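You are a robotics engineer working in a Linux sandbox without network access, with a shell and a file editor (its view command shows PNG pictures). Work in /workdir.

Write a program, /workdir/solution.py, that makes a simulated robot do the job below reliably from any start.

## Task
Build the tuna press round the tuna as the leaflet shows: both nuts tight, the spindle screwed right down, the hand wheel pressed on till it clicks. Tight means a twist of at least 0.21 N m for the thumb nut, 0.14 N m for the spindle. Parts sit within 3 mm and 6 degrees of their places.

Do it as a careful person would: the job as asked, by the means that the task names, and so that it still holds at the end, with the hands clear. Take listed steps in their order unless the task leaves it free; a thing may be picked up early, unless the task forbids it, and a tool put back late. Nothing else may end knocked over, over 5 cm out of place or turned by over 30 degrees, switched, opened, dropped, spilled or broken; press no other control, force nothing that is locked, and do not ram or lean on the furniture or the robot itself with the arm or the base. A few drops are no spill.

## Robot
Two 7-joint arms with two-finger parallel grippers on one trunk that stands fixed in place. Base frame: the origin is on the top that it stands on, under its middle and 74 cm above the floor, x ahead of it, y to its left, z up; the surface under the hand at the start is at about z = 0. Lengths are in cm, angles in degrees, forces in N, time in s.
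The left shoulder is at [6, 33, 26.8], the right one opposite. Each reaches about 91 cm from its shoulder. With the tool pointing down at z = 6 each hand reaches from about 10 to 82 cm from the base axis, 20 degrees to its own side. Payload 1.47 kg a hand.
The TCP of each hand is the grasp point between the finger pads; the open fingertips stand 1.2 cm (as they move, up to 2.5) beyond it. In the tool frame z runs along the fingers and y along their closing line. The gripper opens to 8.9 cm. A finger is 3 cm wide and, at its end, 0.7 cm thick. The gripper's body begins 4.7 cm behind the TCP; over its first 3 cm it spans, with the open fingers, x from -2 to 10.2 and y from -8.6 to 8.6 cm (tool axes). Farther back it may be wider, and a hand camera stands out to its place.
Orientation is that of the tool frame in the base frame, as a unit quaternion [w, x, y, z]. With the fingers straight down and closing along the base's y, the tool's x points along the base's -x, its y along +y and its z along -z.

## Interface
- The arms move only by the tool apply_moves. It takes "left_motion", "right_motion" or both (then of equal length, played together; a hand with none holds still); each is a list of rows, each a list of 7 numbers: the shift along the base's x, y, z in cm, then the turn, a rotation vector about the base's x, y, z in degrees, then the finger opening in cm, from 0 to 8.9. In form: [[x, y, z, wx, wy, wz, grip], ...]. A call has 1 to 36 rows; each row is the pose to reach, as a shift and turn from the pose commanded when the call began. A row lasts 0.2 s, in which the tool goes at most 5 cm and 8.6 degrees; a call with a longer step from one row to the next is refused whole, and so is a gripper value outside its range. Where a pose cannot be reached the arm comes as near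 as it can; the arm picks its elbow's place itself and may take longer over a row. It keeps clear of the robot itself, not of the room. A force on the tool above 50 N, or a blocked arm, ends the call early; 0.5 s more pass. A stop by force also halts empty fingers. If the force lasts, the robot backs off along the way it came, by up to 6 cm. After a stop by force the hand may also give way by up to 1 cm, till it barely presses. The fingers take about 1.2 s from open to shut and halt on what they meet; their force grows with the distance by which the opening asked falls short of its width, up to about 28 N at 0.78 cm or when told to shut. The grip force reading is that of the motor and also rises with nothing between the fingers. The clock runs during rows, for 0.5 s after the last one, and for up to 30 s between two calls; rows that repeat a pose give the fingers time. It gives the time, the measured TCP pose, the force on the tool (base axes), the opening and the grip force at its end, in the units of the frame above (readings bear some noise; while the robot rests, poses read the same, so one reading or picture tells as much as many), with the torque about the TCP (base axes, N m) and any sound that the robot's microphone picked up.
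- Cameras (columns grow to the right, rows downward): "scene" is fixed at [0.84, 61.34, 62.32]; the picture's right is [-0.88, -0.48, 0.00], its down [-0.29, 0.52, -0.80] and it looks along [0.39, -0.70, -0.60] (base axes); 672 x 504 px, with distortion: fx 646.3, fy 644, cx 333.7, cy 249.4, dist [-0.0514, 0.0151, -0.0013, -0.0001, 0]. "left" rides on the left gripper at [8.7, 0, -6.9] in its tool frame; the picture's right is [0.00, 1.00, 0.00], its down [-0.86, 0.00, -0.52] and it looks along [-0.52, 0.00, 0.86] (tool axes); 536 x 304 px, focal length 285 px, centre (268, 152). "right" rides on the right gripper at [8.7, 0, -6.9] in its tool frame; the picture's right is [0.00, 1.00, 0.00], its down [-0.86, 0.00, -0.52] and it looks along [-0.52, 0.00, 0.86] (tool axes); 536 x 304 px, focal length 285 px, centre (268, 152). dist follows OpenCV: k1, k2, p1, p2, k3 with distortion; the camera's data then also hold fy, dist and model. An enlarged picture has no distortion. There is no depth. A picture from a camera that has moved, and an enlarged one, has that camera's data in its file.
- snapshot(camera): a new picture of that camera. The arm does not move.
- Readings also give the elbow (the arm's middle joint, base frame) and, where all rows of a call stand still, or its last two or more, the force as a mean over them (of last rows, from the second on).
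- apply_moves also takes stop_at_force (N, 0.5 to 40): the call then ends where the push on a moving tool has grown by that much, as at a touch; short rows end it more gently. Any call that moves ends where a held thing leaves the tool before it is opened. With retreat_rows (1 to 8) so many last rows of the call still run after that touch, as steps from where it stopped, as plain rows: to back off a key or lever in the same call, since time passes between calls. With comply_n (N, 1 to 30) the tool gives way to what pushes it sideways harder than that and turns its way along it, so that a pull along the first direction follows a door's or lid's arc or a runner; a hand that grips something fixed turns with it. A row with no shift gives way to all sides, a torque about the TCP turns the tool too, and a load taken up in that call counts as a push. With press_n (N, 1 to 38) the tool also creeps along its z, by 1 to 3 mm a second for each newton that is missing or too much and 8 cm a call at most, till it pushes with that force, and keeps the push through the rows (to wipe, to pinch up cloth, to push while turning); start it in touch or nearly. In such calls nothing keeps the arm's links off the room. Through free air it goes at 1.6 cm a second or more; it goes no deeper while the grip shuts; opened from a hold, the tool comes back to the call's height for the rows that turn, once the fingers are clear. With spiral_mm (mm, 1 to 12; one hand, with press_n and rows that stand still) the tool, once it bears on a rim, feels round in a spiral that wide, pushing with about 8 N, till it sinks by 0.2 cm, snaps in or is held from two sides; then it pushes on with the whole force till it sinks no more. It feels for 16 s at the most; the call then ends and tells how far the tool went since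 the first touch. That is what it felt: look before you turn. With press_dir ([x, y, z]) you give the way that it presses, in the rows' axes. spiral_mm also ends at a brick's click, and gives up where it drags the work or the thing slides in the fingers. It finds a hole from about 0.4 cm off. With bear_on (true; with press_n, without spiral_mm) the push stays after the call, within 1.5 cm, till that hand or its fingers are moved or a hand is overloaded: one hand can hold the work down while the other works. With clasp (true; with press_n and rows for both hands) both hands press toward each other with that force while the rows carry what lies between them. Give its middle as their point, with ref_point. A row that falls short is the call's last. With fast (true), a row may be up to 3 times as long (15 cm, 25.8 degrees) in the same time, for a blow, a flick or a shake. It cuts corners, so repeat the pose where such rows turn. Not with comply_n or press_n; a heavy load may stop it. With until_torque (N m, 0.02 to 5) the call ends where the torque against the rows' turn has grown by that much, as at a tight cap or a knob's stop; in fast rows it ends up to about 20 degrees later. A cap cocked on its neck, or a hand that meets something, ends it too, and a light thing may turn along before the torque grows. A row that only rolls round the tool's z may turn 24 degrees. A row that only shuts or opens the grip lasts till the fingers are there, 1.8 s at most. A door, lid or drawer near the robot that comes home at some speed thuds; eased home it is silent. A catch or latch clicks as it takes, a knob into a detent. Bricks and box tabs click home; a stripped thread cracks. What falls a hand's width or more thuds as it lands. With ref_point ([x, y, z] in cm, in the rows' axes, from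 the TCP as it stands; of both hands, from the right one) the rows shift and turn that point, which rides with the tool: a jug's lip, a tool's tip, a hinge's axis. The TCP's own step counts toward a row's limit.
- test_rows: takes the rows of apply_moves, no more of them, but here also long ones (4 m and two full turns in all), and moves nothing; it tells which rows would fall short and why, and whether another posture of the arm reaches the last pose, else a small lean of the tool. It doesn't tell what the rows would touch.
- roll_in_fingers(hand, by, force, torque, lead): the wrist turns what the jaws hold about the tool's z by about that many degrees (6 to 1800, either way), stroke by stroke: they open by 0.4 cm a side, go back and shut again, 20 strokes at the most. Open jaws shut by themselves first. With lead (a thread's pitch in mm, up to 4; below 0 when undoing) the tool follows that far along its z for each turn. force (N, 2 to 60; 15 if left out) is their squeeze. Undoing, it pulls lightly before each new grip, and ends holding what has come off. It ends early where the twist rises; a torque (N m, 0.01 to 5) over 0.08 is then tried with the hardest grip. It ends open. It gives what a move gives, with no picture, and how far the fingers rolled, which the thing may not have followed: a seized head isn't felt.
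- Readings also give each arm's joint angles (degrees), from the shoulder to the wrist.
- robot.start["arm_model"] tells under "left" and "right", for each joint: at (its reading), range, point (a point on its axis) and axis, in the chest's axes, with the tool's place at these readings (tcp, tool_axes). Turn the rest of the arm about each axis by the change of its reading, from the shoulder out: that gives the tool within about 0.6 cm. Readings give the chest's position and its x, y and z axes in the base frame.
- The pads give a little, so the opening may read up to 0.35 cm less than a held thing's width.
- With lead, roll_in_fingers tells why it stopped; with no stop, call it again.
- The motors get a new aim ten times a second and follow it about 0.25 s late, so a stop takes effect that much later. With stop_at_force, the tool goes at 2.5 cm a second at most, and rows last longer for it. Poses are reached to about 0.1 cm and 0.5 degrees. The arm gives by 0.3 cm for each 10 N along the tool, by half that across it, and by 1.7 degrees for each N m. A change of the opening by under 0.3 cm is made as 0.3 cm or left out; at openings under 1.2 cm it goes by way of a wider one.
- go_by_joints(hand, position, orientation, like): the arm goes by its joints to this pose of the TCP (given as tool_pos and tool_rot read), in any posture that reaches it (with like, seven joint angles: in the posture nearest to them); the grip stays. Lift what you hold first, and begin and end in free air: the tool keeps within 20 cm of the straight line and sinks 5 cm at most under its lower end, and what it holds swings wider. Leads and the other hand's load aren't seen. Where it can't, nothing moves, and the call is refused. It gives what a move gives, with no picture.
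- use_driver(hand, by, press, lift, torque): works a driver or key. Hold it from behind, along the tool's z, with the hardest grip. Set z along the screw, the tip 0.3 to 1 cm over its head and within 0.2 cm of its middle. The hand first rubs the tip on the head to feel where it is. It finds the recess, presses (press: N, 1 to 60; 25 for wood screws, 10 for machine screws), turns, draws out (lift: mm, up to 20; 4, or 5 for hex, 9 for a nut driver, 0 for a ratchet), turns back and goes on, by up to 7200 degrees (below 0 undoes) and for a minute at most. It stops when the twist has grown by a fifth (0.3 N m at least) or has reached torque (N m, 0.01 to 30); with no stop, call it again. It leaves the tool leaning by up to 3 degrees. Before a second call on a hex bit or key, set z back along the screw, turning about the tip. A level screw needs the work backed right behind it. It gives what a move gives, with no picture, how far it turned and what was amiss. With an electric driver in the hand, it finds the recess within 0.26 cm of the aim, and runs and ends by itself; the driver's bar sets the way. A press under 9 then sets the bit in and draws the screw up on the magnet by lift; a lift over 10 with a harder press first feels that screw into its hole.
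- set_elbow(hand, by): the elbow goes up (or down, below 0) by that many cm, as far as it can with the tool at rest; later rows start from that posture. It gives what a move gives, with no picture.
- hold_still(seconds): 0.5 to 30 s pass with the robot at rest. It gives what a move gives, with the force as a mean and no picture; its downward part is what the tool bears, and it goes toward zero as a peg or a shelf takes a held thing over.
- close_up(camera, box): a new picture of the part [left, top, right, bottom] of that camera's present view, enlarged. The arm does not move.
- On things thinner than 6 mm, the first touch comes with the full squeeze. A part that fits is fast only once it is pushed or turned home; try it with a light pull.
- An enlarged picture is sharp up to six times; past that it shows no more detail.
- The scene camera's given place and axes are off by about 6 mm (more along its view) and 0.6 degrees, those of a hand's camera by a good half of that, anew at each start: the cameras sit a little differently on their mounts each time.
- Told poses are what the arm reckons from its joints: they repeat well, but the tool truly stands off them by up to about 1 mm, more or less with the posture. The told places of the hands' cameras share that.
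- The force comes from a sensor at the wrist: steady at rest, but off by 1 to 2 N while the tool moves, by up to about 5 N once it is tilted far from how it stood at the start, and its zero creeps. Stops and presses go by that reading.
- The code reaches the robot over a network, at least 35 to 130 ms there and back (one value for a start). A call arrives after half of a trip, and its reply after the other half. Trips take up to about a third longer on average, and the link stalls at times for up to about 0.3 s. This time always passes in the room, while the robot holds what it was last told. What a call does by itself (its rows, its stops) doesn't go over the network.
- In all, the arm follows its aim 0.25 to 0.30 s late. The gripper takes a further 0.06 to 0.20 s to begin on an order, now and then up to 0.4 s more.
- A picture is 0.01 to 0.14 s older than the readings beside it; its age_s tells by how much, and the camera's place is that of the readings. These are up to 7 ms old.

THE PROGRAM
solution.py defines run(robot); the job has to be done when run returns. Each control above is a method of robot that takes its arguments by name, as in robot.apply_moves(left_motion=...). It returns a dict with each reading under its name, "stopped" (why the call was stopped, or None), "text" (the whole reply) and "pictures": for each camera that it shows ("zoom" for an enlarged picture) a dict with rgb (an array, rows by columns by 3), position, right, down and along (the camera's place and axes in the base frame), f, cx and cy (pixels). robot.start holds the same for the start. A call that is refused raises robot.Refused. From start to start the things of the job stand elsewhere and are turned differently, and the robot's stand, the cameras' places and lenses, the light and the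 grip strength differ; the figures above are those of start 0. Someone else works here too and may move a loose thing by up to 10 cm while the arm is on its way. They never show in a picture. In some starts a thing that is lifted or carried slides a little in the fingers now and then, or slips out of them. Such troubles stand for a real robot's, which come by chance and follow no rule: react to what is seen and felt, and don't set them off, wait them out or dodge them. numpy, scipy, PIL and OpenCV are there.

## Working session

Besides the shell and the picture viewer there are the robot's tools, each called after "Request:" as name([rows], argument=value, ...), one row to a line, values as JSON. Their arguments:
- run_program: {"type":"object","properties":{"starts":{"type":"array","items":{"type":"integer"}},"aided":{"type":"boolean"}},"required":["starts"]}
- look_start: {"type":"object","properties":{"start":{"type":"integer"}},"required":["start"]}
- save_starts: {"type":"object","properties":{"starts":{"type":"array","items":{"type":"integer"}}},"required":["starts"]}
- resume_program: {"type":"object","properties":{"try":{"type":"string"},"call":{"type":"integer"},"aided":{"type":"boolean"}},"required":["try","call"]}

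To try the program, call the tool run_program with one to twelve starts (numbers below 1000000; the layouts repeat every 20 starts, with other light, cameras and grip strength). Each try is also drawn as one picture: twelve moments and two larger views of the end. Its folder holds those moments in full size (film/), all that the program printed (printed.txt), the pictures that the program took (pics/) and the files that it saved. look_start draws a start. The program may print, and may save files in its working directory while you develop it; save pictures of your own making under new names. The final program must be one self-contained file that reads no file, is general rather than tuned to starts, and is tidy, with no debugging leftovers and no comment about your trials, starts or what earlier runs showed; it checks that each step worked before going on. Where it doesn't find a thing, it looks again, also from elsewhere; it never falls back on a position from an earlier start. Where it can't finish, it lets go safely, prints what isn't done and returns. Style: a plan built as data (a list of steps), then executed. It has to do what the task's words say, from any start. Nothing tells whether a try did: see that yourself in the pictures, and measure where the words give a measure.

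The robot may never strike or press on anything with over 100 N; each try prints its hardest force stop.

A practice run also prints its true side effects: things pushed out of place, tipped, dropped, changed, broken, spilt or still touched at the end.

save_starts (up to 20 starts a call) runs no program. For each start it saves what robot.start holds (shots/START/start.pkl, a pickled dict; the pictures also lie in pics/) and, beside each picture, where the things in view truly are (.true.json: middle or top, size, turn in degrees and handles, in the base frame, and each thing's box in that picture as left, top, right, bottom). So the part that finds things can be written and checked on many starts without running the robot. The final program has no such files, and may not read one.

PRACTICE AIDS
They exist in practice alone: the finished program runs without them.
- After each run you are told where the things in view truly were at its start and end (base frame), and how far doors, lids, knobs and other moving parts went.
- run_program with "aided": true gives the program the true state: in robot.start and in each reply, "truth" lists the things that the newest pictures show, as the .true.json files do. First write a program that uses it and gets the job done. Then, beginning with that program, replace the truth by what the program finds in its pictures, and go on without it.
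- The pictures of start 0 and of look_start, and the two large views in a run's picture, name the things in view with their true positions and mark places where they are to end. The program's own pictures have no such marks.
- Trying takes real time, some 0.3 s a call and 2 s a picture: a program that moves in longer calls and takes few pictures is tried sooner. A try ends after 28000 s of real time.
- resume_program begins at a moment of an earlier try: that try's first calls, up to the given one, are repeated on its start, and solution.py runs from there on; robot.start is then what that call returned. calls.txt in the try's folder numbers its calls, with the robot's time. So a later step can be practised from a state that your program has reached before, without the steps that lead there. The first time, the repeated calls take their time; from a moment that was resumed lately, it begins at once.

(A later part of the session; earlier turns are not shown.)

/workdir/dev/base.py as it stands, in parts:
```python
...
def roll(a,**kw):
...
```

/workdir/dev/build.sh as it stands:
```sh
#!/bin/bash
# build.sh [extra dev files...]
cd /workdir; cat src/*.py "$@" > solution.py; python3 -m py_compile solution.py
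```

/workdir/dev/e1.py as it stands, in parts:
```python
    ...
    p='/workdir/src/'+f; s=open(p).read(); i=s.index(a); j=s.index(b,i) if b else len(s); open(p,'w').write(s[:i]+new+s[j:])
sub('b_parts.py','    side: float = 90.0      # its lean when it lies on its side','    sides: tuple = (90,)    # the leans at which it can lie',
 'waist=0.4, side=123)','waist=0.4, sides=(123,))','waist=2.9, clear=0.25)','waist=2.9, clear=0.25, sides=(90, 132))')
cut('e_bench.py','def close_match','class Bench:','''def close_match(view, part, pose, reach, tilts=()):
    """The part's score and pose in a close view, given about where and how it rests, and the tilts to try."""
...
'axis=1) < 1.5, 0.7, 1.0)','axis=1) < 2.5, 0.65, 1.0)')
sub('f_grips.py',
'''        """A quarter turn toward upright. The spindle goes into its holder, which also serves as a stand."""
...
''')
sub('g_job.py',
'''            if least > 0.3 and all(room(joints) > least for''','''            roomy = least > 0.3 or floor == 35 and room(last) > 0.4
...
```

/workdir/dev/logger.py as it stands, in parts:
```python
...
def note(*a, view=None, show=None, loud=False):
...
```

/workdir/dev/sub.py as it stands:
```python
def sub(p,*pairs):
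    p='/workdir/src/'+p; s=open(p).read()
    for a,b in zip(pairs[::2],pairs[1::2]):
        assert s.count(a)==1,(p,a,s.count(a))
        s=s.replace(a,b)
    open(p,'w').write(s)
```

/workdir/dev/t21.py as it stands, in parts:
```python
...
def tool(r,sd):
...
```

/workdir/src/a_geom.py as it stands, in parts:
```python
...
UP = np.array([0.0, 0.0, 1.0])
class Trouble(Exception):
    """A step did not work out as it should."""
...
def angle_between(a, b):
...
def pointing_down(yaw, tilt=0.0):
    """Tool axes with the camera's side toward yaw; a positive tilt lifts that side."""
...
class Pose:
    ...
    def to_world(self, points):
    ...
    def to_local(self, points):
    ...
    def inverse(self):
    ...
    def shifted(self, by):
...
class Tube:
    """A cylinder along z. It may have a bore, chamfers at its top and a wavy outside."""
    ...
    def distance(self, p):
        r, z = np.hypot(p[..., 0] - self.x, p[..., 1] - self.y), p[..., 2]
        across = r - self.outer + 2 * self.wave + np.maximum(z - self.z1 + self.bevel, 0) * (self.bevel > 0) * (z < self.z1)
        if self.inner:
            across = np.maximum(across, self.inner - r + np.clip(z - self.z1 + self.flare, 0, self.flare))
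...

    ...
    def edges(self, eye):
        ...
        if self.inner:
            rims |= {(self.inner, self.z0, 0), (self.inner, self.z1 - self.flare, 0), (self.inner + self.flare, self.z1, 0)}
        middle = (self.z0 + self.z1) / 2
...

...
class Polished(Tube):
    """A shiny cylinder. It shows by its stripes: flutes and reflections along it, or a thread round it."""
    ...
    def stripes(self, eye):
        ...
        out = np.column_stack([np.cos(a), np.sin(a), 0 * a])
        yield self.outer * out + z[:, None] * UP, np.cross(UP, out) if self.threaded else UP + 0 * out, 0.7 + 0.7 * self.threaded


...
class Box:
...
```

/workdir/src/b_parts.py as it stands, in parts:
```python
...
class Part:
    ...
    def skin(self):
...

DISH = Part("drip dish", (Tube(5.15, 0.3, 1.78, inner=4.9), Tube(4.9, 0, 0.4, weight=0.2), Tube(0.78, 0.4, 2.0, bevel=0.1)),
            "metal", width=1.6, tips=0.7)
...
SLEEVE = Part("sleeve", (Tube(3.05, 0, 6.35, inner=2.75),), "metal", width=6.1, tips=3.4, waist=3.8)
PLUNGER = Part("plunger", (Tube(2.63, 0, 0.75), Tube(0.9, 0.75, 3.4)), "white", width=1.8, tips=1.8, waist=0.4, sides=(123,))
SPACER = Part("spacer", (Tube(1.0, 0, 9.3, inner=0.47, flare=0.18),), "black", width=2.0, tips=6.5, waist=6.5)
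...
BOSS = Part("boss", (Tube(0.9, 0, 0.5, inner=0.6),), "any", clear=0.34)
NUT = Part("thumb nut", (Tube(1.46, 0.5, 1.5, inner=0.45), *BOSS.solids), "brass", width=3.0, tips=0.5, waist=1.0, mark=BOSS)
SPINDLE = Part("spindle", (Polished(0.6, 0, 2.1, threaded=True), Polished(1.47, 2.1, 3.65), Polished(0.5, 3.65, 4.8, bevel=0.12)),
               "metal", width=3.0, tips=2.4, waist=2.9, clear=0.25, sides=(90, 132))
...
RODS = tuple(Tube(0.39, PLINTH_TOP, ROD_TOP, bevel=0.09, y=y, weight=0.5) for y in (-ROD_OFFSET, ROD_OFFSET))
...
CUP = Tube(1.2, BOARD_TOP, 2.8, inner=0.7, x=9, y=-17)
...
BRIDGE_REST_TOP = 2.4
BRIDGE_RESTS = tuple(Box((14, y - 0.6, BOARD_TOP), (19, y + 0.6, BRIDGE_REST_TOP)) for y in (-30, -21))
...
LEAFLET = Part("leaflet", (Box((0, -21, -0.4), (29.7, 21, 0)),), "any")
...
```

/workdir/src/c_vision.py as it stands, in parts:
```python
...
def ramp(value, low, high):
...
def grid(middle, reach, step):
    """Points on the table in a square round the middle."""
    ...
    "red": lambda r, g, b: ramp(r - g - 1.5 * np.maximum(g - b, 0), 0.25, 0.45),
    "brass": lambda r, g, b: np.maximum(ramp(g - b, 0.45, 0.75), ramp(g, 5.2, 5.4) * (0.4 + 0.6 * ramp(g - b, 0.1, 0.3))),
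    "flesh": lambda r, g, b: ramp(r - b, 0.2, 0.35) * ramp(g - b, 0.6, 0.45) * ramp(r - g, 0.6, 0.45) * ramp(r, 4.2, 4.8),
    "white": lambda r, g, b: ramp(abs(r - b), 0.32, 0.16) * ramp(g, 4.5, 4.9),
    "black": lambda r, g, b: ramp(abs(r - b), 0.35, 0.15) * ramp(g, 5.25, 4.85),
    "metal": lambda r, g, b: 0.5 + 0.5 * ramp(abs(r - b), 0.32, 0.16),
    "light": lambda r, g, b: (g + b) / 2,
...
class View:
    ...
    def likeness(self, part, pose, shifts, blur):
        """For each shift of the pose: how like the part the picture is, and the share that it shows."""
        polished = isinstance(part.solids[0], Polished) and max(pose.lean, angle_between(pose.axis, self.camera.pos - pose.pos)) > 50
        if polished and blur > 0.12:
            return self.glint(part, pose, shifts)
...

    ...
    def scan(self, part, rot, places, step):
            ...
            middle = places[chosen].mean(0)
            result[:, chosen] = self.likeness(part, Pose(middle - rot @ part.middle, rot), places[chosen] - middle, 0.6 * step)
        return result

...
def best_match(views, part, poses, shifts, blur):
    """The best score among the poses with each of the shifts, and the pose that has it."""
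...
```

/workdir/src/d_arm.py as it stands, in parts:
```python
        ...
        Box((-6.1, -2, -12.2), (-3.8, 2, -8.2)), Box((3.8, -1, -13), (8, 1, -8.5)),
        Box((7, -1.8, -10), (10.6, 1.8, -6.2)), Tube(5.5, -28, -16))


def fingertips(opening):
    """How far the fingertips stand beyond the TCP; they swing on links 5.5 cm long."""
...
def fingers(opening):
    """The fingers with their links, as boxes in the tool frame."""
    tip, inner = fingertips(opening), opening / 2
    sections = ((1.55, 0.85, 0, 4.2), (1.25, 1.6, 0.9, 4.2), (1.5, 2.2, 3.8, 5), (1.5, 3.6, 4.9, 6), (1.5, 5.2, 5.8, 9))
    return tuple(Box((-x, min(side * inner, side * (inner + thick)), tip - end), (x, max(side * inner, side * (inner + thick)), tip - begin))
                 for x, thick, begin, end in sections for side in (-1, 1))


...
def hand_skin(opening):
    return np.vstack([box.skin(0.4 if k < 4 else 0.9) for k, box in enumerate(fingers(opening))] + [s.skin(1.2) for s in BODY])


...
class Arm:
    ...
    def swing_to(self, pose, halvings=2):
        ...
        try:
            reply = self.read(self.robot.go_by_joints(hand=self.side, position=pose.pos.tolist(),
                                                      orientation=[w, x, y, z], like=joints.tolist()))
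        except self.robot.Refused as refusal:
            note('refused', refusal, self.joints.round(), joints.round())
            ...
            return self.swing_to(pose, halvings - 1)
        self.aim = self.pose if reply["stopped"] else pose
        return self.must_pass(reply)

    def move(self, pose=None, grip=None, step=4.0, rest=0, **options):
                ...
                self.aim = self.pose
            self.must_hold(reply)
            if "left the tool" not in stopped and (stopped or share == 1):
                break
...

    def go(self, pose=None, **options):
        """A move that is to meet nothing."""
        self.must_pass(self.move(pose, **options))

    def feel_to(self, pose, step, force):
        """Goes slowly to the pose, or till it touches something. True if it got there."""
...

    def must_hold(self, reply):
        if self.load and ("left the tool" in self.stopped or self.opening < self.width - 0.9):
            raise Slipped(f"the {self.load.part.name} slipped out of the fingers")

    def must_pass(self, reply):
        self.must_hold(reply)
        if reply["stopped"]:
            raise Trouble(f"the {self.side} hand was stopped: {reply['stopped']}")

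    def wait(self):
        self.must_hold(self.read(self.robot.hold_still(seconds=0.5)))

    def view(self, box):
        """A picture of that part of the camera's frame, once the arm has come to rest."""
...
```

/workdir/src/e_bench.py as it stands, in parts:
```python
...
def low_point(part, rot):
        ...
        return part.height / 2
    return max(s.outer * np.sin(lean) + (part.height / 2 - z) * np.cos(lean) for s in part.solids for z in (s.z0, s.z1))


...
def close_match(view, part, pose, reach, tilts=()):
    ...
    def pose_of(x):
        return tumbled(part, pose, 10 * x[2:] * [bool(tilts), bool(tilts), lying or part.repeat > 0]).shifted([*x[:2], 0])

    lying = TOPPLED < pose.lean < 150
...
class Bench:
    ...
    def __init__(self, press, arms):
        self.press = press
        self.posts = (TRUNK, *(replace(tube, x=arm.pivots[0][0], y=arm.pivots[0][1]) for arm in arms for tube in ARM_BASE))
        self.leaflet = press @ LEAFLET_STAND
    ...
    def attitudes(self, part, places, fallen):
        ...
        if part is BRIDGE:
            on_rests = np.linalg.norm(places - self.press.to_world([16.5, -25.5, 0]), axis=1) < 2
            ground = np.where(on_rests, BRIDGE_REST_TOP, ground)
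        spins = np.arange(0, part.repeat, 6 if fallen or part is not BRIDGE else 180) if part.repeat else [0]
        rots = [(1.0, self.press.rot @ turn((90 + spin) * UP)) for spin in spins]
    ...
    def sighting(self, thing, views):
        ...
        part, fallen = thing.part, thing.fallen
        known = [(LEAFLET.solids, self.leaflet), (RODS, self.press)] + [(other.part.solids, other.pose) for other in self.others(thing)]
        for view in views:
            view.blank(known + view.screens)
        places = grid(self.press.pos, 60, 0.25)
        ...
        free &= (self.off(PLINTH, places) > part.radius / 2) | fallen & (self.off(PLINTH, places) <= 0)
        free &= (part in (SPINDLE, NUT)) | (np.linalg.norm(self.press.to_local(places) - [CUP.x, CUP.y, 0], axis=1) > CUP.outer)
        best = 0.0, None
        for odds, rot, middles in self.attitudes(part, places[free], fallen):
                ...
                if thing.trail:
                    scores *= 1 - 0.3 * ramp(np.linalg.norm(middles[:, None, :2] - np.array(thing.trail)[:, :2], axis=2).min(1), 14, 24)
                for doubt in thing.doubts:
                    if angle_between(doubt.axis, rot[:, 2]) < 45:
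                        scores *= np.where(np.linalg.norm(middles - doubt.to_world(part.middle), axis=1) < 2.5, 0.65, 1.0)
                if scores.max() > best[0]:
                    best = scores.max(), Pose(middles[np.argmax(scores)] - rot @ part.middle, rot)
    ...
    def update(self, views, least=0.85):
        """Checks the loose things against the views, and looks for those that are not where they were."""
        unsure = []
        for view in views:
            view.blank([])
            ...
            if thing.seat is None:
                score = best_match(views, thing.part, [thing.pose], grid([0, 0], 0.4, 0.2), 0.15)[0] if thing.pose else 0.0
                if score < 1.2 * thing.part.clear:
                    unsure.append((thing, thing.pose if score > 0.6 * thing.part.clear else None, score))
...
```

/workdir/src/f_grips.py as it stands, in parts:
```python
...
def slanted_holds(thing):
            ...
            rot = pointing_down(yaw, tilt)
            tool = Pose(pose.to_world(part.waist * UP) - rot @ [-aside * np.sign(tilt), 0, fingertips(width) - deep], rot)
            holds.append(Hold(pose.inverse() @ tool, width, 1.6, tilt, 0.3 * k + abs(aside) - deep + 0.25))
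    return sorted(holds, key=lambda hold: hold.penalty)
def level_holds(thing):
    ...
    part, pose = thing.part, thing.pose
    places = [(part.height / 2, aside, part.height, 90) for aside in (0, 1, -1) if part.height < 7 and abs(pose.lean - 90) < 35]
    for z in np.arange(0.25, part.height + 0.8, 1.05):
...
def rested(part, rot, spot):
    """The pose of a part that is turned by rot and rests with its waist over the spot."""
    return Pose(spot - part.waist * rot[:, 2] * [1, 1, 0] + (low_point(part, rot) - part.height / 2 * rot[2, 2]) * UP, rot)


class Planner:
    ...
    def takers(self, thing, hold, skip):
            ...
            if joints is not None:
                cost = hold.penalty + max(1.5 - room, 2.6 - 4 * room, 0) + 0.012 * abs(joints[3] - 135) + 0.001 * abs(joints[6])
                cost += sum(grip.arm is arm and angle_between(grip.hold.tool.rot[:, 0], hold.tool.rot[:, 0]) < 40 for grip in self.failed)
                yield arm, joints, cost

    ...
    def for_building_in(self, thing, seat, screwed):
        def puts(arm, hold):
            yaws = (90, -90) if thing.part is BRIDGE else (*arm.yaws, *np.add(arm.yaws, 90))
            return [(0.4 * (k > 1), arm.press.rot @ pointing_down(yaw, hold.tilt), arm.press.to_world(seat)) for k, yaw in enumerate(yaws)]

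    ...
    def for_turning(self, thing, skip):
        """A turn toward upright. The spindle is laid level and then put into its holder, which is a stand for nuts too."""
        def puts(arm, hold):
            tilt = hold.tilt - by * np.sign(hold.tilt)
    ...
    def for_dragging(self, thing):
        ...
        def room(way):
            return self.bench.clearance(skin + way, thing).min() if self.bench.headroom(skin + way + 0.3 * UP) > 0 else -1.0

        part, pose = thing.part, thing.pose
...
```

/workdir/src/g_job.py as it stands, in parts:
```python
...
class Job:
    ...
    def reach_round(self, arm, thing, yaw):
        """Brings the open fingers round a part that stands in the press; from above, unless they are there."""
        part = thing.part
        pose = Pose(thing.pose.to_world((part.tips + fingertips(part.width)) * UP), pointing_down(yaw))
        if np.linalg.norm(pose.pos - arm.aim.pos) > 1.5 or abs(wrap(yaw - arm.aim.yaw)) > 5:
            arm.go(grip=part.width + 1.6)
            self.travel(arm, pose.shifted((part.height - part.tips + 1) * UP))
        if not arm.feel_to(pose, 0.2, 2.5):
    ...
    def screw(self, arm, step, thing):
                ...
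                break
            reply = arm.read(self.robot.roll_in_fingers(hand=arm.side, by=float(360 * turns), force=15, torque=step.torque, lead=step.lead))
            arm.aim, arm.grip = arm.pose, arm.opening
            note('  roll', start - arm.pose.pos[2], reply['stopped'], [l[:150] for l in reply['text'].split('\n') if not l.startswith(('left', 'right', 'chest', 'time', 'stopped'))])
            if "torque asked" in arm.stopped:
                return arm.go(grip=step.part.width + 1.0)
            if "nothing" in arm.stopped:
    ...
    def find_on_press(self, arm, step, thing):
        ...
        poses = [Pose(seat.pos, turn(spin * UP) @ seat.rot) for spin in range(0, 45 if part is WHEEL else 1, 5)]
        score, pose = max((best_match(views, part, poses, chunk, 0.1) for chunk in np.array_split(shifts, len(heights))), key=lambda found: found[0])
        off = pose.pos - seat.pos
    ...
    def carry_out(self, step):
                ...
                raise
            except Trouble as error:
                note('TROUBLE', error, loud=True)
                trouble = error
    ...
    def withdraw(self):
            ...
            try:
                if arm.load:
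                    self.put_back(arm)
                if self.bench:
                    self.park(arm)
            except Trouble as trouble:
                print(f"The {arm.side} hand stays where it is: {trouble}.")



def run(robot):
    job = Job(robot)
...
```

```bash
cd /workdir; grep -H "in hand" runs/02[0-6]_*/dbg.txt | sed -E 's/runs\/(.*)\/dbg.txt: */\1 /; s/[][]//g' | awk '{z=$NF; s=$(NF-4); s0=$(NF-3); if ((z>0.2||z<-0.2) && s>1.15*s0 && s>0.25) print}' | cut -c1-100 | head -50; echo; for f in runs/02[0-6]_*/dbg.txt; do awk -v f=$f '/fetch/{name=$3" "$4; side=($5=="left"||$5=="right")?$5:$4; tilt=$7} /gripped/{ if (name=="thumb nut") print side, "tilt" tilt, ($3>2.94?"wide":"narrow") }' $f; done | sort | uniq -c
```

```text
020_start22 197 in hand sleeve 0.56 0.19 0.00 0.00 -0.54
020_start23 966 in hand sleeve 0.42 0.35 0.00 0.00 -0.30
020_start24 87 in hand drip dish 0.55 0.35 0.00 0.00 -0.46
020_start24 364 in hand spindle 0.48 0.03 0.00 0.00 -0.34
020_start27 446 in hand spindle 0.75 0.64 0.00 0.00 0.42
020_start27 602 in hand spindle 0.55 0.35 0.00 0.00 0.46
020_start27 765 in hand spindle 0.56 0.46 0.00 0.00 0.46
020_start27 927 in hand spindle 0.61 0.52 0.00 0.00 0.38
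020_start27 1091 in hand spindle 0.56 0.43 0.00 0.00 0.46
020_start27 1254 in hand spindle 0.51 0.38 0.00 0.00 0.42
020_start27 1417 in hand spindle 0.51 0.32 0.00 0.00 0.46
020_start27 1592 in hand spindle 0.50 0.40 0.00 0.00 0.46
020_start27 1704 in hand spindle 0.37 0.26 0.00 0.00 0.46
020_start32 164 in hand sleeve 0.57 0.14 0.00 0.00 -0.62
021_start46 251 in hand plunger 0.27 0.15 0.00 0.00 -0.62
021_start46 261 in hand plunger 0.43 0.34 0.00 0.00 0.34
021_start47 193 in hand sleeve 0.55 0.38 0.00 0.00 -0.30
021_start51 293 in hand thumb nut 0.58 0.03 0.00 0.00 -0.38
021_start55 239 in hand spacer 0.60 0.13 0.00 0.00 -0.94
021_start55 365 in hand spindle 0.46 0.04 0.00 0.00 -0.22
025_start73 112 in hand drain block 0.57 0.25 0.00 0.00 -0.34
026_start65 555 in hand spindle 0.30 0.16 0.00 0.00 0.38

      1 left tilt-35 narrow
      1 left tilt-35 wide
     30 left tilt0 narrow
     37 left tilt0 wide
      4 left tilt50 narrow
      1 left tilt50 wide
      3 right tilt-12 narrow
     20 right tilt-12 wide
      3 right tilt-24 wide
      3 right tilt-35 narrow
     16 right tilt0 narrow
     54 right tilt0 wide
     14 right tilt50 narrow
      5 right tilt50 wide
```

```bash
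cd /workdir; cat > dev/e11.py <<'E'


def _experiment(robot):
    job = Job(robot); job.take_stock()
    nuts = [t for t in job.bench.things if t.part is NUT and t.pose and t.pose.lean < 5]
    arm = job.right; rng = np.random.default_rng(1); out = []
    for i in range(28):
        thing = nuts[i // 4 % len(nuts)]
        tips, tilt = (0.5, 0.3)[i % 2], (0, -12)[i // 2 % 2]
        deeper = Pose((tips - 0.5) * UP)
        holds = [replace(h, tool=deeper @ h.tool) for h in holds_from_above(thing, (tilt,))]
        holds = [h for h in holds if any(a is arm and c < h.penalty + 1.5 for a, j, c in job.planner.takers(thing, h, thing))]
        if not holds: continue
        grip = Grip(thing, arm, holds[rng.integers(len(holds))], np.eye(3), thing.pose.pos)
        try:
            if not job.approach(grip): continue
            job.pick_up(grip); w = arm.opening
            arm.go(arm.aim.shifted(9 * UP), step=2.5)
            job.look_in_hand(arm)
            slide = (arm.held.pos - grip.hold.tool.inverse().pos)
            out.append(f'{tips}/{tilt}:{w:.2f}>{arm.opening:.2f},{slide[2]:+.1f}')
            arm.go(arm.aim.shifted(-9 * UP), step=2.5)
            job.put_back(arm)
        except Trouble as e:
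            out.append(f'{tips}/{tilt}:!!{str(e)[:40]}')
            arm.load = None; arm.go(grip=5.4); arm.move(arm.aim.shifted(4 * UP))
            if thing.pose is None: job.search(thing)
    print(' '.join(out))
_run = _experiment
E
dev/build.sh dev/logger.py dev/e11.py
```

```text
(no output)
```

Request:
run_program(starts=[66,68,71,72], aided=true)

```text
start 66: the program ran to its end; ended at 469 s after 327 calls; force stops 0; side effects: none; picture: runs/027_start66/film.png
truly, at the start (base frame, cm): drip dish middle [28.8, 17.6, 2.2], turned -18.0 degrees; drain block middle [37.8, 30.8, 2.3], turned -105.0 degrees; cake of tuna middle [44.0, 19.0, 2.7], turned 73.0 degrees; perforated sleeve middle [47.9, 31.2, 3.9], turned 82.0 degrees; plunger middle [17.4, -20.9, 2.9], turned -112.0 degrees; bridge bar middle [42.5, -28.5, 3.3], turned -90.0 degrees; spacer tube middle [35.0, -28.0, 5.9], turned -90.0 degrees; spacer tube middle [35.0, -34.0, 5.9], turned -90.0 degrees; thumb nut middle [23.6, -28.0, 2.0], turned 19.0 degrees; thumb nut middle [24.4, -37.8, 2.0], turned -166.0 degrees; spindle middle [36.6, -23.2, 2.7], turned 24.0 degrees; hand wheel middle [40.9, 2.6, 2.1], turned 84.0 degrees; tuna press leaflet middle [58.2, -3.2, 13.3], turned -90.0 degrees; press plinth middle [26.0, -3.0, 8.5], turned -90.0 degrees; press parts board middle [31.0, -3.0, 1.4], turned -90.0 degrees
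truly, at the end (base frame, cm): drip dish middle [28.8, 17.6, 2.2], turned -18.0 degrees; drain block middle [37.8, 30.8, 2.3], turned -105.0 degrees; cake of tuna middle [44.0, 19.0, 2.7], turned 73.0 degrees; perforated sleeve middle [47.9, 31.2, 3.9], turned 82.0 degrees; plunger middle [17.4, -20.9, 2.9], turned -112.0 degrees; bridge bar middle [42.5, -28.5, 3.3], turned -90.0 degrees; spacer tube middle [35.0, -28.0, 5.9], turned -90.0 degrees; spacer tube middle [35.0, -34.0, 5.9], turned -90.0 degrees; thumb nut middle [23.8, -28.2, 2.0], turned 18.0 degrees; thumb nut middle [24.3, -37.9, 2.0], turned -171.0 degrees; spindle middle [36.5, -23.0, 2.7], turned 111.0 degrees; hand wheel middle [40.9, 2.6, 2.1], turned 84.0 degrees; press plinth middle [26.0, -3.0, 8.5], turned -90.0 degrees; press parts board middle [31.0, -3.0, 1.4], turned -90.0 degrees; tuna press leaflet middle [58.2, -3.2, 13.3], turned -90.0 degrees
0.5/-12:3.00>3.00,+0.0 0.3/-12:2.92>2.92,-0.0 0.5/-12:2.95>2.95,-0.0 0.3/-12:2.95>2.95,+0.0 0.5/-12:3.00>3.00,+0.1 0.3/-12:3.00>3.00,+0.0 0.5/-12:2.95>2.95,+0.0 0.3/-12:2.95>2.95,+0.0 0.5/-12:3.00>3.00,-0.0 0.3/-12:3.00>3.00,-0.0 0.5/-12:2.92>2.92,-0.0 0.3/-12:2.92>2.92,-0.0 0.5/-12:3.00>3.00,+0.0 0.3/-12:2.92>2.92,+0.0
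real s 558 calls 328

start 68: the program ran to its end; ended at 708 s after 508 calls; force stops 0; side effects: none; picture: runs/027_start68/film.png
truly, at the start (base frame, cm): drip dish middle [33.2, 10.9, 2.2], turned -88.0 degrees; drain block middle [54.1, 25.2, 1.1], turned -28.0 degrees; cake of tuna middle [48.5, 13.0, 2.7], turned 90.0 degrees; perforated sleeve middle [45.0, 22.0, 4.4], turned -90.0 degrees; bridge bar middle [47.5, -33.5, 3.3], turned -90.0 degrees; spacer tube middle [40.0, -33.0, 5.9], turned -90.0 degrees; spacer tube middle [40.0, -39.0, 5.9], turned -90.0 degrees; thumb nut middle [35.3, -38.0, 2.0], turned -118.0 degrees; thumb nut middle [36.6, -43.8, 2.0], turned -73.0 degrees; spindle middle [40.0, -25.0, 3.6], turned -90.0 degrees; hand wheel middle [44.6, -5.4, 2.1], turned -25.0 degrees; press plinth middle [31.0, -8.0, 8.5], turned -90.0 degrees; press parts board middle [36.0, -8.0, 1.4], turned -90.0 degrees; tuna press leaflet middle [63.0, -8.0, 13.3], turned -90.0 degrees
truly, at the end (base frame, cm): drip dish middle [33.2, 10.9, 2.2], turned -88.0 degrees; drain block middle [54.1, 25.2, 1.1], turned -28.0 degrees; cake of tuna middle [48.5, 13.0, 2.7], turned 90.0 degrees; perforated sleeve middle [45.0, 22.0, 4.4], turned -90.0 degrees; plunger middle [22.2, -34.2, 2.9], turned -134.0 degrees; bridge bar middle [47.5, -33.5, 3.3], turned -90.0 degrees; spacer tube middle [40.0, -33.0, 5.9], turned -90.0 degrees; spacer tube middle [40.0, -39.0, 5.9], turned -90.0 degrees; thumb nut middle [34.4, -29.8, 2.0], turned -112.0 degrees; spindle middle [40.0, -25.0, 3.6], turned -90.0 degrees; hand wheel middle [44.6, -5.4, 2.1], turned -25.0 degrees; press plinth middle [31.0, -8.0, 8.5], turned -90.0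 degrees; press parts board middle [36.0, -8.0, 1.4], turned -90.0 degrees; tuna press leaflet middle [63.0, -8.0, 13.3], turned -90.0 degrees
0.5/0:2.95>2.95,-0.0 0.3/0:2.95>2.95,-0.0 0.5/-12:2.95>2.95,-0.0 0.3/-12:!!the thumb nut is not where it was 0.5/0:2.92>2.92,-0.0 0.3/0:3.00>3.00,-0.0 0.5/-12:2.92>2.92,-0.0 0.3/-12:2.92>2.92,-0.0 0.3/0:2.95>2.95,+0.0 0.5/-12:2.92>2.92,-0.0 0.3/-12:2.92>2.92,+0.0 0.5/0:2.88>2.88,+0.0 0.3/0:3.00>3.00,-0.0 0.5/-12:2.88>2.88,-0.0 0.3/-12:3.00>3.00,-0.0 0.5/0:3.00>3.00,-0.0 0.3/0:2.92>2.92,-0.0 0.5/-12:3.00>3.00,-0.0 0.3/-12:3.00>3.00,+0.0 0.5/0:3.00>3.00,+0.0 0.3/0:3.00>3.00,-0.0 0.5/-12:2.88>2.88,-0.1 0.3/-12:2.88>2.88,+0.0
real s 855 calls 509

start 71: the program ran to its end; ended at 529 s after 376 calls; force stops 0; side effects: none; picture: runs/027_start71/film.png
truly, at the start (base frame, cm): drip dish middle [34.8, 23.5, 2.2], turned 86.0 degrees; drain block middle [54.0, 22.9, 1.1], turned -174.0 degrees; cake of tuna middle [48.5, 12.1, 2.7], turned 116.0 degrees; perforated sleeve middle [45.0, 27.0, 4.4], turned -90.0 degrees; plunger middle [25.6, -19.1, 2.9], turned 35.0 degrees; bridge bar middle [47.5, -28.5, 3.3], turned -90.0 degrees; spacer tube middle [40.0, -28.0, 5.9], turned -90.0 degrees; spacer tube middle [40.0, -34.0, 5.9], turned -90.0 degrees; thumb nut middle [29.8, -26.0, 2.0], turned -170.0 degrees; spindle middle [34.6, -19.0, 2.7], turned 90.0 degrees; hand wheel middle [46.2, -9.4, 2.1], turned -125.0 degrees; press plinth middle [31.0, -3.0, 8.5], turned -90.0 degrees; press parts board middle [36.0, -3.0, 1.4], turned -90.0 degrees; tuna press leaflet middle [63.0, -3.0, 13.3], turned -90.0 degrees
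truly, at the end (base frame, cm): drip dish middle [34.8, 23.5, 2.2], turned 86.0 degrees; drain block middle [54.0, 22.9, 1.1], turned -174.0 degrees; cake of tuna middle [48.5, 12.1, 2.7], turned 116.0 degrees; perforated sleeve middle [45.0, 27.0, 4.4], turned -90.0 degrees; plunger middle [25.6, -19.1, 2.9], turned 35.0 degrees; bridge bar middle [47.5, -28.5, 3.3], turned -90.0 degrees; thumb nut middle [26.8, -33.4, 2.0], turned -165.0 degrees; thumb nut middle [25.2, -38.9, 2.0], turned -136.0 degrees; spindle middle [34.4, -19.0, 2.7], turned 179.0 degrees; hand wheel middle [46.2, -9.4, 2.1], turned -125.0 degrees; press plinth middle [31.0, -3.0, 8.5], turned -90.0 degrees; press parts board middle [36.0, -3.0, 1.4], turned -90.0 degrees
0.5/0:2.92>2.92,-0.0 0.3/0:!!the thumb nut is not where it was 0.5/-12:2.95>2.95,-0.0 0.3/-12:2.95>2.95,-0.0 0.5/-12:2.95>2.95,+0.0 0.3/-12:2.95>2.95,+0.0 0.5/-12:2.95>2.95,-0.0 0.3/-12:2.95>2.95,-0.0 0.5/-12:3.00>3.00,+0.0 0.3/-12:2.95>2.95,+0.0 0.5/-12:2.95>2.95,-0.0 0.3/-12:2.95>2.95,+0.0 0.5/-12:2.95>2.95,+0.0 0.3/-12:2.95>2.95,-0.0 0.5/-12:2.95>2.95,+0.0 0.3/-12:2.95>2.95,+0.0
real s 586 calls 377

start 72: the program ran to its end; ended at 583 s after 436 calls; force stops 0; side effects: none; picture: runs/027_start72/film.png
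truly, at the start (base frame, cm): drip dish middle [30.0, 22.0, 2.2], turned -90.0 degrees; drain block middle [49.8, 30.7, 1.1], turned -55.0 degrees; cake of tuna middle [41.8, 23.9, 2.7], turned 11.0 degrees; perforated sleeve middle [39.6, 36.2, 4.4], turned 170.0 degrees; plunger middle [18.4, -33.1, 2.9], turned 170.0 degrees; bridge bar middle [42.5, -23.5, 3.3], turned -90.0 degrees; spacer tube middle [35.0, -23.0, 5.9], turned -90.0 degrees; spacer tube middle [35.0, -29.0, 5.9], turned -90.0 degrees; thumb nut middle [26.4, -28.9, 2.0], turned 125.0 degrees; thumb nut middle [29.7, -34.0, 2.0], turned 178.0 degrees; spindle middle [33.4, -18.6, 2.7], turned -171.0 degrees; hand wheel middle [37.4, 0.9, 2.1], turned -173.0 degrees; tuna press leaflet middle [58.0, 2.0, 13.3], turned -90.0 degrees; press plinth middle [26.0, 2.0, 8.5], turned -90.0 degrees; press parts board middle [31.0, 2.0, 1.4], turned -90.0 degrees
truly, at the end (base frame, cm): drip dish middle [30.0, 22.0, 2.2], turned -90.0 degrees; drain block middle [49.8, 30.7, 1.1], turned -55.0 degrees; cake of tuna middle [41.8, 23.9, 2.7], turned 11.0 degrees; perforated sleeve middle [39.6, 36.2, 4.4], turned 170.0 degrees; plunger middle [18.4, -33.1, 2.9], turned 170.0 degrees; bridge bar middle [42.5, -23.5, 3.3], turned -90.0 degrees; spacer tube middle [35.0, -23.0, 5.9], turned -90.0 degrees; spacer tube middle [35.0, -29.0, 5.9], turned -90.0 degrees; thumb nut middle [26.4, -28.8, 2.0], turned 125.0 degrees; thumb nut middle [30.1, -34.1, 2.0], turned 172.0 degrees; spindle middle [33.4, -18.3, 2.7], turned 99.0 degrees; hand wheel middle [37.4, 0.9, 2.1], turned -173.0 degrees; press plinth middle [26.0, 2.0, 8.5], turned -90.0 degrees; press parts board middle [31.0, 2.0, 1.4],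 turned -90.0 degrees; tuna press leaflet middle [58.0, 2.0, 13.3], turned -90.0 degrees
0.5/-12:2.92>2.92,-0.0 0.3/-12:2.92>2.92,+0.0 0.5/0:2.97>2.97,-0.0 0.3/0:2.99>2.99,-0.0 0.5/-12:2.99>2.99,+0.0 0.3/-12:2.99>2.99,-0.0 0.5/-12:2.99>2.99,-0.0 0.3/-12:2.99>2.99,-0.0 0.5/0:2.99>2.99,+0.0 0.3/0:2.99>2.99,-0.0 0.5/-12:2.99>2.99,+0.0 0.3/-12:2.99>2.99,-0.0 0.5/-12:2.99>2.99,+0.0 0.3/-12:2.99>2.99,+0.0 0.5/0:2.92>2.92,-0.0 0.3/0:2.88>2.88,-0.0 0.5/-12:2.99>2.99,+0.0 0.3/-12:2.99>2.99,+0.0 0.5/-12:2.99>2.99,+0.0 0.3/-12:2.99>2.99,+0.0
real s 717 calls 437
```

```bash
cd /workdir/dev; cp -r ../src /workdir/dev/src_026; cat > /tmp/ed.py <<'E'
from sub import sub
sub('b_parts.py', '"brass", width=3.0, tips=0.5, waist=1.0', '"brass", width=3.0, tips=0.3, waist=1.0')
sub('g_job.py',
'''        part = thing.part
        pose = Pose(thing.pose.to_world((part.tips + fingertips(part.width)) * UP), pointing_down(yaw))
''','''        part, tips = thing.part, max(thing.part.tips, 0.5)
        pose = Pose(thing.pose.to_world((tips + fingertips(part.width)) * UP), pointing_down(yaw))
''',
'pose.shifted((part.height - part.tips + 1) * UP)','pose.shifted((part.height - tips + 1) * UP)',
'''            reply = arm.read(self.robot.roll_in_fingers(hand=arm.side, by=float(360 * turns), force=15, torque=step.torque, lead=step.lead))
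            arm.aim, arm.grip = arm.pose, arm.opening
            note('  roll', start - arm.pose.pos[2], reply['stopped'], [l[:150] for l in reply['text'].split('\\n') if not l.startswith(('left', 'right', 'chest', 'time', 'stopped'))])
''','''            arm.roll(360 * turns, step.torque, step.lead)
            note('  roll', start - arm.pose.pos[2], arm.stopped)
''',
'''            except Trouble as error:
                note('TROUBLE', error, loud=True)''','''            except (Trouble, self.robot.Refused) as error:
                note('TROUBLE', error, loud=True)''',
'''                if arm.load:
                    self.put_back(arm)
                if self.bench:
                    self.park(arm)
            except Trouble as trouble:
                print(f"The {arm.side} hand stays where it is: {trouble}.")



def run''','''                if arm.load:
                    self.put_back(arm)
                if self.bench and not arm.parked:
                    arm.go(grip=arm.opening + 1.0)
                    self.park(arm)
            except (Trouble, self.robot.Refused) as trouble:
                print(f"The {arm.side} hand stays where it is: {trouble}.")


def run''',
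'''    except Trouble as trouble:
        print(f"Stopped because {trouble}. Not built in:", ", ".join(step.part.name for step in PLAN[len(job.done):]))
''','''    except (Trouble, robot.Refused) as trouble:
        left_out = ", ".join(step.part.name for step in PLAN[len(job.done):])
        print(f"Stopped because {trouble}. Not built in: {left_out}.")
''')
sub('d_arm.py','''    def must_hold(self, reply):
''','''    def roll(self, by, torque, lead):
        """Screws what stands between the fingers on by that angle, or till it takes that torque."""
        self.read(self.robot.roll_in_fingers(hand=self.side, by=float(by), force=15, torque=torque, lead=lead))
        self.aim, self.grip = self.pose, self.opening

    def must_hold(self):
''','''            self.must_hold(reply)
            if "left the tool"''','''            self.must_hold()
            if "left the tool"''',
'''    def must_pass(self, reply):
        self.must_hold(reply)
        if reply["stopped"]:
            raise Trouble(f"the {self.side} hand was stopped: {reply['stopped']}")
''','''    def must_pass(self):
        self.must_hold()
        if self.stopped:
            raise Trouble(f"the {self.side} hand was stopped: {self.stopped}")
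''','''        self.must_hold(self.read(self.robot.hold_still(seconds=0.5)))
''','''        self.read(self.robot.hold_still(seconds=0.5))
        self.must_hold()
''','''        self.must_pass(self.move(pose, **options))
''','''        self.move(pose, **options)
        self.must_pass()
''','''            reply = self.read(self.robot.go_by_joints(hand=self.side, position=pose.pos.tolist(),
                                                      orientation=[w, x, y, z], like=joints.tolist()))
''','''            self.read(self.robot.go_by_joints(hand=self.side, position=pose.pos.tolist(),
                                              orientation=[w, x, y, z], like=joints.tolist()))
''','''        self.aim = self.pose if reply["stopped"] else pose
        return self.must_pass(reply)
''','''        self.aim = self.pose if self.stopped else pose
        return self.must_pass()
''')
sub('e_bench.py','''            on_rests = np.linalg.norm(places - self.press.to_world([16.5, -25.5, 0]), axis=1) < 2
            ground = np.where(on_rests, BRIDGE_REST_TOP, ground)
''','''            rests = self.press.to_world(np.mean([(box.low, box.high) for box in BRIDGE_RESTS], axis=(0, 1)))
            ground = np.where(np.linalg.norm((places - rests)[:, :2], axis=1) < 2, BRIDGE_REST_TOP, ground)
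''')
E
PYTHONPATH=. python3 /tmp/ed.py; cd ..; cat src/*.py | grep -v "note(" | awk '{n=length($0); if(n>120)a++; if(n>130)b++; if(n>140)c++} END{print a,b,c,NR}'; grep -n '.\{121,\}' src/*.py | grep -v "note(" | cut -d: -f1,2 | tr '\n' ' '; python3 -m pyflakes --version; python3 -m black --version
```

```text
40 11 3 1648
src/a_geom.py:123 src/a_geom.py:143 src/a_geom.py:174 src/b_parts.py:41 src/b_parts.py:47 src/b_parts.py:53 src/b_parts.py:54 src/c_vision.py:26 src/c_vision.py:27 src/c_vision.py:127 src/c_vision.py:179 src/d_arm.py:22 src/d_arm.py:28 src/e_bench.py:55 src/e_bench.py:80 src/e_bench.py:163 src/e_bench.py:173 src/e_bench.py:180 src/e_bench.py:183 src/e_bench.py:195 src/f_grips.py:46 src/f_grips.py:54 src/f_grips.py:79 src/f_grips.py:111 src/f_grips.py:112 src/f_grips.py:136 src/f_grips.py:150 src/f_grips.py:179 src/g_job.py:39 src/g_job.py:74 src/g_job.py:84 src/g_job.py:136 src/g_job.py:186 src/g_job.py:225 src/g_job.py:244 src/g_job.py:267 src/g_job.py:403 src/g_job.py:427 src/g_job.py:449 src/g_job.py:507 
python3.13: No module named pyflakes
python3.13: No module named black
```

```bash
cd /workdir/dev; cat > /tmp/ed2.py <<'E'
import ast,glob
from sub import sub
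def dump(): return ast.dump(ast.parse(''.join(open(f).read() for f in sorted(glob.glob('../src/*.py')))))
before=dump()
def brk(fn, *pairs):
    """pairs: (text that ends the first line + ' ' + text that starts the second)"""
    p='../src/'+fn; lines=open(p).read().split('\n')
    for a,b in pairs:
        idx=[i for i,l in enumerate(lines) if a+' '+b in l and len(l)>120]
        assert len(idx)==1,(fn,a,b,idx)
        l=lines[idx[0]]; k=l.index(a+' '+b)+len(a); head,tail=l[:k],l[k+1:]
        st=[]; q=None
        for i,c in enumerate(head):
            if q: q=None if c==q else q
            elif c in '"': q=c
            elif c in '([{': st.append(i)
            elif c in ')]}': st.pop()
        ind=st[-1]+1 if st else len(l)-len(l.lstrip())
        lines[idx[0]:idx[0]+1]=[head,' '*ind+tail]
    open(p,'w').write('\n'.join(lines))
brk('a_geom.py',('self.z1 - self.flare, 0),','(self.inner + self.flare'))
brk('b_parts.py',('Tube(4.9, 0, 0.4, weight=0.2),','Tube(0.78'),('Tube(0.9, 0.75, 3.4)),','"white"'),('*BOSS.solids),','"brass"'),('Polished(1.47, 2.1, 3.65),','Polished(0.5'))
brk('e_bench.py',('y=arm.pivots[0][1])','for arm in arms'))
brk('f_grips.py',('for aside in (0, 1, -1)','if part.height < 7'),('arm.press.to_world(seat))','for k, yaw'),('+ 0.7 * 0','x') ) if 0 else None
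brk('f_grips.py',('for aside in (0, 1, -1)','if part.height < 7'),('arm.press.to_world(seat))','for k, yaw'),('[:, 0]) < 40','for grip in self.failed'))
brk('g_job.py',('np.array_split(shifts, len(heights))),','key='))
print('same AST',before==dump())
sub('a_geom.py',
'''        across = r - self.outer + 2 * self.wave + np.maximum(z - self.z1 + self.bevel, 0) * (self.bevel > 0) * (z < self.z1)
''','''        chamfer = np.maximum(z - self.z1 + self.bevel, 0) * (self.bevel > 0) * (z < self.z1)
        across = r - self.outer + 2 * self.wave + chamfer
''',
'''        yield self.outer * out + z[:, None] * UP, np.cross(UP, out) if self.threaded else UP + 0 * out, 0.7 + 0.7 * self.threaded
''','''        tangents, weight = (np.cross(UP, out), 1.4) if self.threaded else (UP + 0 * out, 0.7)
        yield self.outer * out + z[:, None] * UP, tangents, weight
''')
sub('c_vision.py',
'''    "brass": lambda r, g, b: np.maximum(ramp(g - b, 0.45, 0.75), ramp(g, 5.2, 5.4) * (0.4 + 0.6 * ramp(g - b, 0.1, 0.3))),
    "flesh": lambda r, g, b: ramp(r - b, 0.2, 0.35) * ramp(g - b, 0.6, 0.45) * ramp(r - g, 0.6, 0.45) * ramp(r, 4.2, 4.8),
''','''    "brass": lambda r, g, b: np.maximum(ramp(g - b, 0.45, 0.75),
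                                        ramp(g, 5.2, 5.4) * (0.4 + 0.6 * ramp(g - b, 0.1, 0.3))),
    "flesh": lambda r, g, b: (ramp(r - b, 0.2, 0.35) * ramp(g - b, 0.6, 0.45) * ramp(r - g, 0.6, 0.45)
                              * ramp(r, 4.2, 4.8)),
''',
'''        polished = isinstance(part.solids[0], Polished) and max(pose.lean, angle_between(pose.axis, self.camera.pos - pose.pos)) > 50
''','''        side_on = max(pose.lean, angle_between(pose.axis, self.camera.pos - pose.pos)) > 50
        polished = side_on and isinstance(part.solids[0], Polished)
''',
'''            result[:, chosen] = self.likeness(part, Pose(middle - rot @ part.middle, rot), places[chosen] - middle, 0.6 * step)
''','''            pose = Pose(middle - rot @ part.middle, rot)
            result[:, chosen] = self.likeness(part, pose, places[chosen] - middle, 0.6 * step)
''')
sub('d_arm.py',
'''    sections = ((1.55, 0.85, 0, 4.2), (1.25, 1.6, 0.9, 4.2), (1.5, 2.2, 3.8, 5), (1.5, 3.6, 4.9, 6), (1.5, 5.2, 5.8, 9))
    return tuple(Box((-x, min(side * inner, side * (inner + thick)), tip - end), (x, max(side * inner, side * (inner + thick)), tip - begin))
                 for x, thick, begin, end in sections for side in (-1, 1))
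''','''    return tuple(Box((-x, y, tip - end), (x, y + thick, tip - begin))
                 for x, thick, begin, end in FINGER for y in (-inner - thick, inner))
''',
'''        Box((7, -1.8, -10), (10.6, 1.8, -6.2)), Tube(5.5, -28, -16))
''','''        Box((7, -1.8, -10), (10.6, 1.8, -6.2)), Tube(5.5, -28, -16))
# The sections of a finger: half its width, its thickness, and how far behind the tip it begins and ends.
FINGER = ((1.55, 0.85, 0, 4.2), (1.25, 1.6, 0.9, 4.2), (1.5, 2.2, 3.8, 5), (1.5, 3.6, 4.9, 6), (1.5, 5.2, 5.8, 9))
''',
'''    return np.vstack([box.skin(0.4 if k < 4 else 0.9) for k, box in enumerate(fingers(opening))] + [s.skin(1.2) for s in BODY])
''','''    skins = [box.skin(0.4 if k < 4 else 0.9) for k, box in enumerate(fingers(opening))]
    return np.vstack(skins + [solid.skin(1.2) for solid in BODY])
''')
sub('e_bench.py',
'''    return max(s.outer * np.sin(lean) + (part.height / 2 - z) * np.cos(lean) for s in part.solids for z in (s.z0, s.z1))
''','''    return max(solid.outer * np.sin(lean) + (part.height / 2 - z) * np.cos(lean)
               for solid in part.solids for z in (solid.z0, solid.z1))
''',
'''        return tumbled(part, pose, 10 * x[2:] * [bool(tilts), bool(tilts), lying or part.repeat > 0]).shifted([*x[:2], 0])
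''','''        free = [bool(tilts), bool(tilts), lying or part.repeat > 0]
        return tumbled(part, pose, 10 * x[2:] * free).shifted([*x[:2], 0])
''',
'''        known = [(LEAFLET.solids, self.leaflet), (RODS, self.press)] + [(other.part.solids, other.pose) for other in self.others(thing)]
''','''        known = [(LEAFLET.solids, self.leaflet), (RODS, self.press)]
        known += [(other.part.solids, other.pose) for other in self.others(thing)]
''',
'''        free &= (part in (SPINDLE, NUT)) | (np.linalg.norm(self.press.to_local(places) - [CUP.x, CUP.y, 0], axis=1) > CUP.outer)
''','''        if part not in (SPINDLE, NUT):
            free &= np.linalg.norm(self.press.to_local(places) - [CUP.x, CUP.y, 0], axis=1) > CUP.outer
''',
'''                    scores *= 1 - 0.3 * ramp(np.linalg.norm(middles[:, None, :2] - np.array(thing.trail)[:, :2], axis=2).min(1), 14, 24)
''','''                    off_trail = np.linalg.norm(middles[:, None, :2] - np.array(thing.trail)[:, :2], axis=2).min(1)
                    scores *= 1 - 0.3 * ramp(off_trail, 14, 24)
''',
'''                        scores *= np.where(np.linalg.norm(middles - doubt.to_world(part.middle), axis=1) < 2.5, 0.65, 1.0)
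''','''                        scores[np.linalg.norm(middles - doubt.to_world(part.middle), axis=1) < 2.5] *= 0.65
''',
'''                score = best_match(views, thing.part, [thing.pose], grid([0, 0], 0.4, 0.2), 0.15)[0] if thing.pose else 0.0
''','''                score = best_match(views, thing.part, [thing.pose], nearby, 0.15)[0] if thing.pose else 0.0
''','''        unsure = []
''','''        unsure, nearby = [], grid([0, 0], 0.4, 0.2)
''')
sub('f_grips.py',
'''            tool = Pose(pose.to_world(part.waist * UP) - rot @ [-aside * np.sign(tilt), 0, fingertips(width) - deep], rot)
''','''            waist = [-aside * np.sign(tilt), 0, fingertips(width) - deep]
            tool = Pose(pose.to_world(part.waist * UP) - rot @ waist, rot)
''',
'''    return Pose(spot - part.waist * rot[:, 2] * [1, 1, 0] + (low_point(part, rot) - part.height / 2 * rot[2, 2]) * UP, rot)
''','''    rise = low_point(part, rot) - part.height / 2 * rot[2, 2]
    return Pose(spot - part.waist * rot[:, 2] * [1, 1, 0] + rise * UP, rot)
''',
'''                cost = hold.penalty + max(1.5 - room, 2.6 - 4 * room, 0) + 0.012 * abs(joints[3] - 135) + 0.001 * abs(joints[6])
''','''                cost = hold.penalty + max(1.5 - room, 2.6 - 4 * room, 0)
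                cost += 0.012 * abs(joints[3] - 135) + 0.001 * abs(joints[6])
''',
'''        """A turn toward upright. The spindle is laid level and then put into its holder, which is a stand for nuts too."""
''','''        """A turn toward upright. The spindle is laid level, then put in its holder; that is a stand for nuts too."""
''',
'''            return self.bench.clearance(skin + way, thing).min() if self.bench.headroom(skin + way + 0.3 * UP) > 0 else -1.0
''','''            blocked = self.bench.headroom(skin + way + 0.3 * UP) <= 0
            return -1.0 if blocked else self.bench.clearance(skin + way, thing).min()
''')
E
PYTHONPATH=. python3 /tmp/ed2.py; cd ..; grep -n '.\{121,\}' src/*.py | grep -v "note(" | cut -c1-190
```

```text
same AST True
src/g_job.py:39:SEARCH_OFFSETS = ((0.13, 0), (-0.13, 0), (0, 0.13), (0, -0.13), (0.26, 0.05), (-0.26, -0.05), (0.15, -0.17), (-0.15, 0.17),
src/g_job.py:74:            return min(self.bench.clearance(points, arm.load, posts=False).min(), points[:, 2].min() - 9, self.bench.elbow_room(arm, joints) + 2)
src/g_job.py:84:            if roomy and all(room(joints) > least for joints in np.linspace(first, last, 4 + int(np.abs(last - first).max() / 2.5))):
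src/g_job.py:136:        marble = np.median(sample(views[1].smooth, views[1].project(grid(press.pos, 3.5, 0.1) + PLINTH_TOP * UP)), axis=0)
src/g_job.py:186:        if thing.fallen and part.clear < score < 1.6 * part.clear and not TOPPLED < pose.lean < 150 and part is not BRIDGE:
src/g_job.py:225:        if (angle_between(expected.axis, seen.axis) > 30 or expected.lean < LEANING < seen.lean or arm.posture(take) is None
src/g_job.py:244:        arm.load, arm.held, arm.width = thing, Pose(along + hold.tool.inverse().pos * [0, 1, 0], hold.tool.rot.T), hold.width
src/g_job.py:267:        arm.move(goal.shifted((meets + 1.0) * UP + (arm.aim.pos - arm.pose.pos) * [0.7, 0.7, 0]), step=2 * pace, stop_at_force=2.5)
src/g_job.py:403:        """Where the step's part is to rest, in the frame of the press. It follows the part under it only part of the way."""
src/g_job.py:427:                self.bring(arm, Pose(thing.pose.to_world((thing.part.height + 6) * UP), arm.press.rot @ pointing_down(yaw)))
src/g_job.py:449:        score, pose = max((best_match(views, part, poses, chunk, 0.1) for chunk in np.array_split(shifts, len(heights))),
src/g_job.py:508:                    self.advance(step, min(loose, key=lambda thing: (thing.fallen, thing.pose.lean) if thing.pose else (False, -1)))
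```

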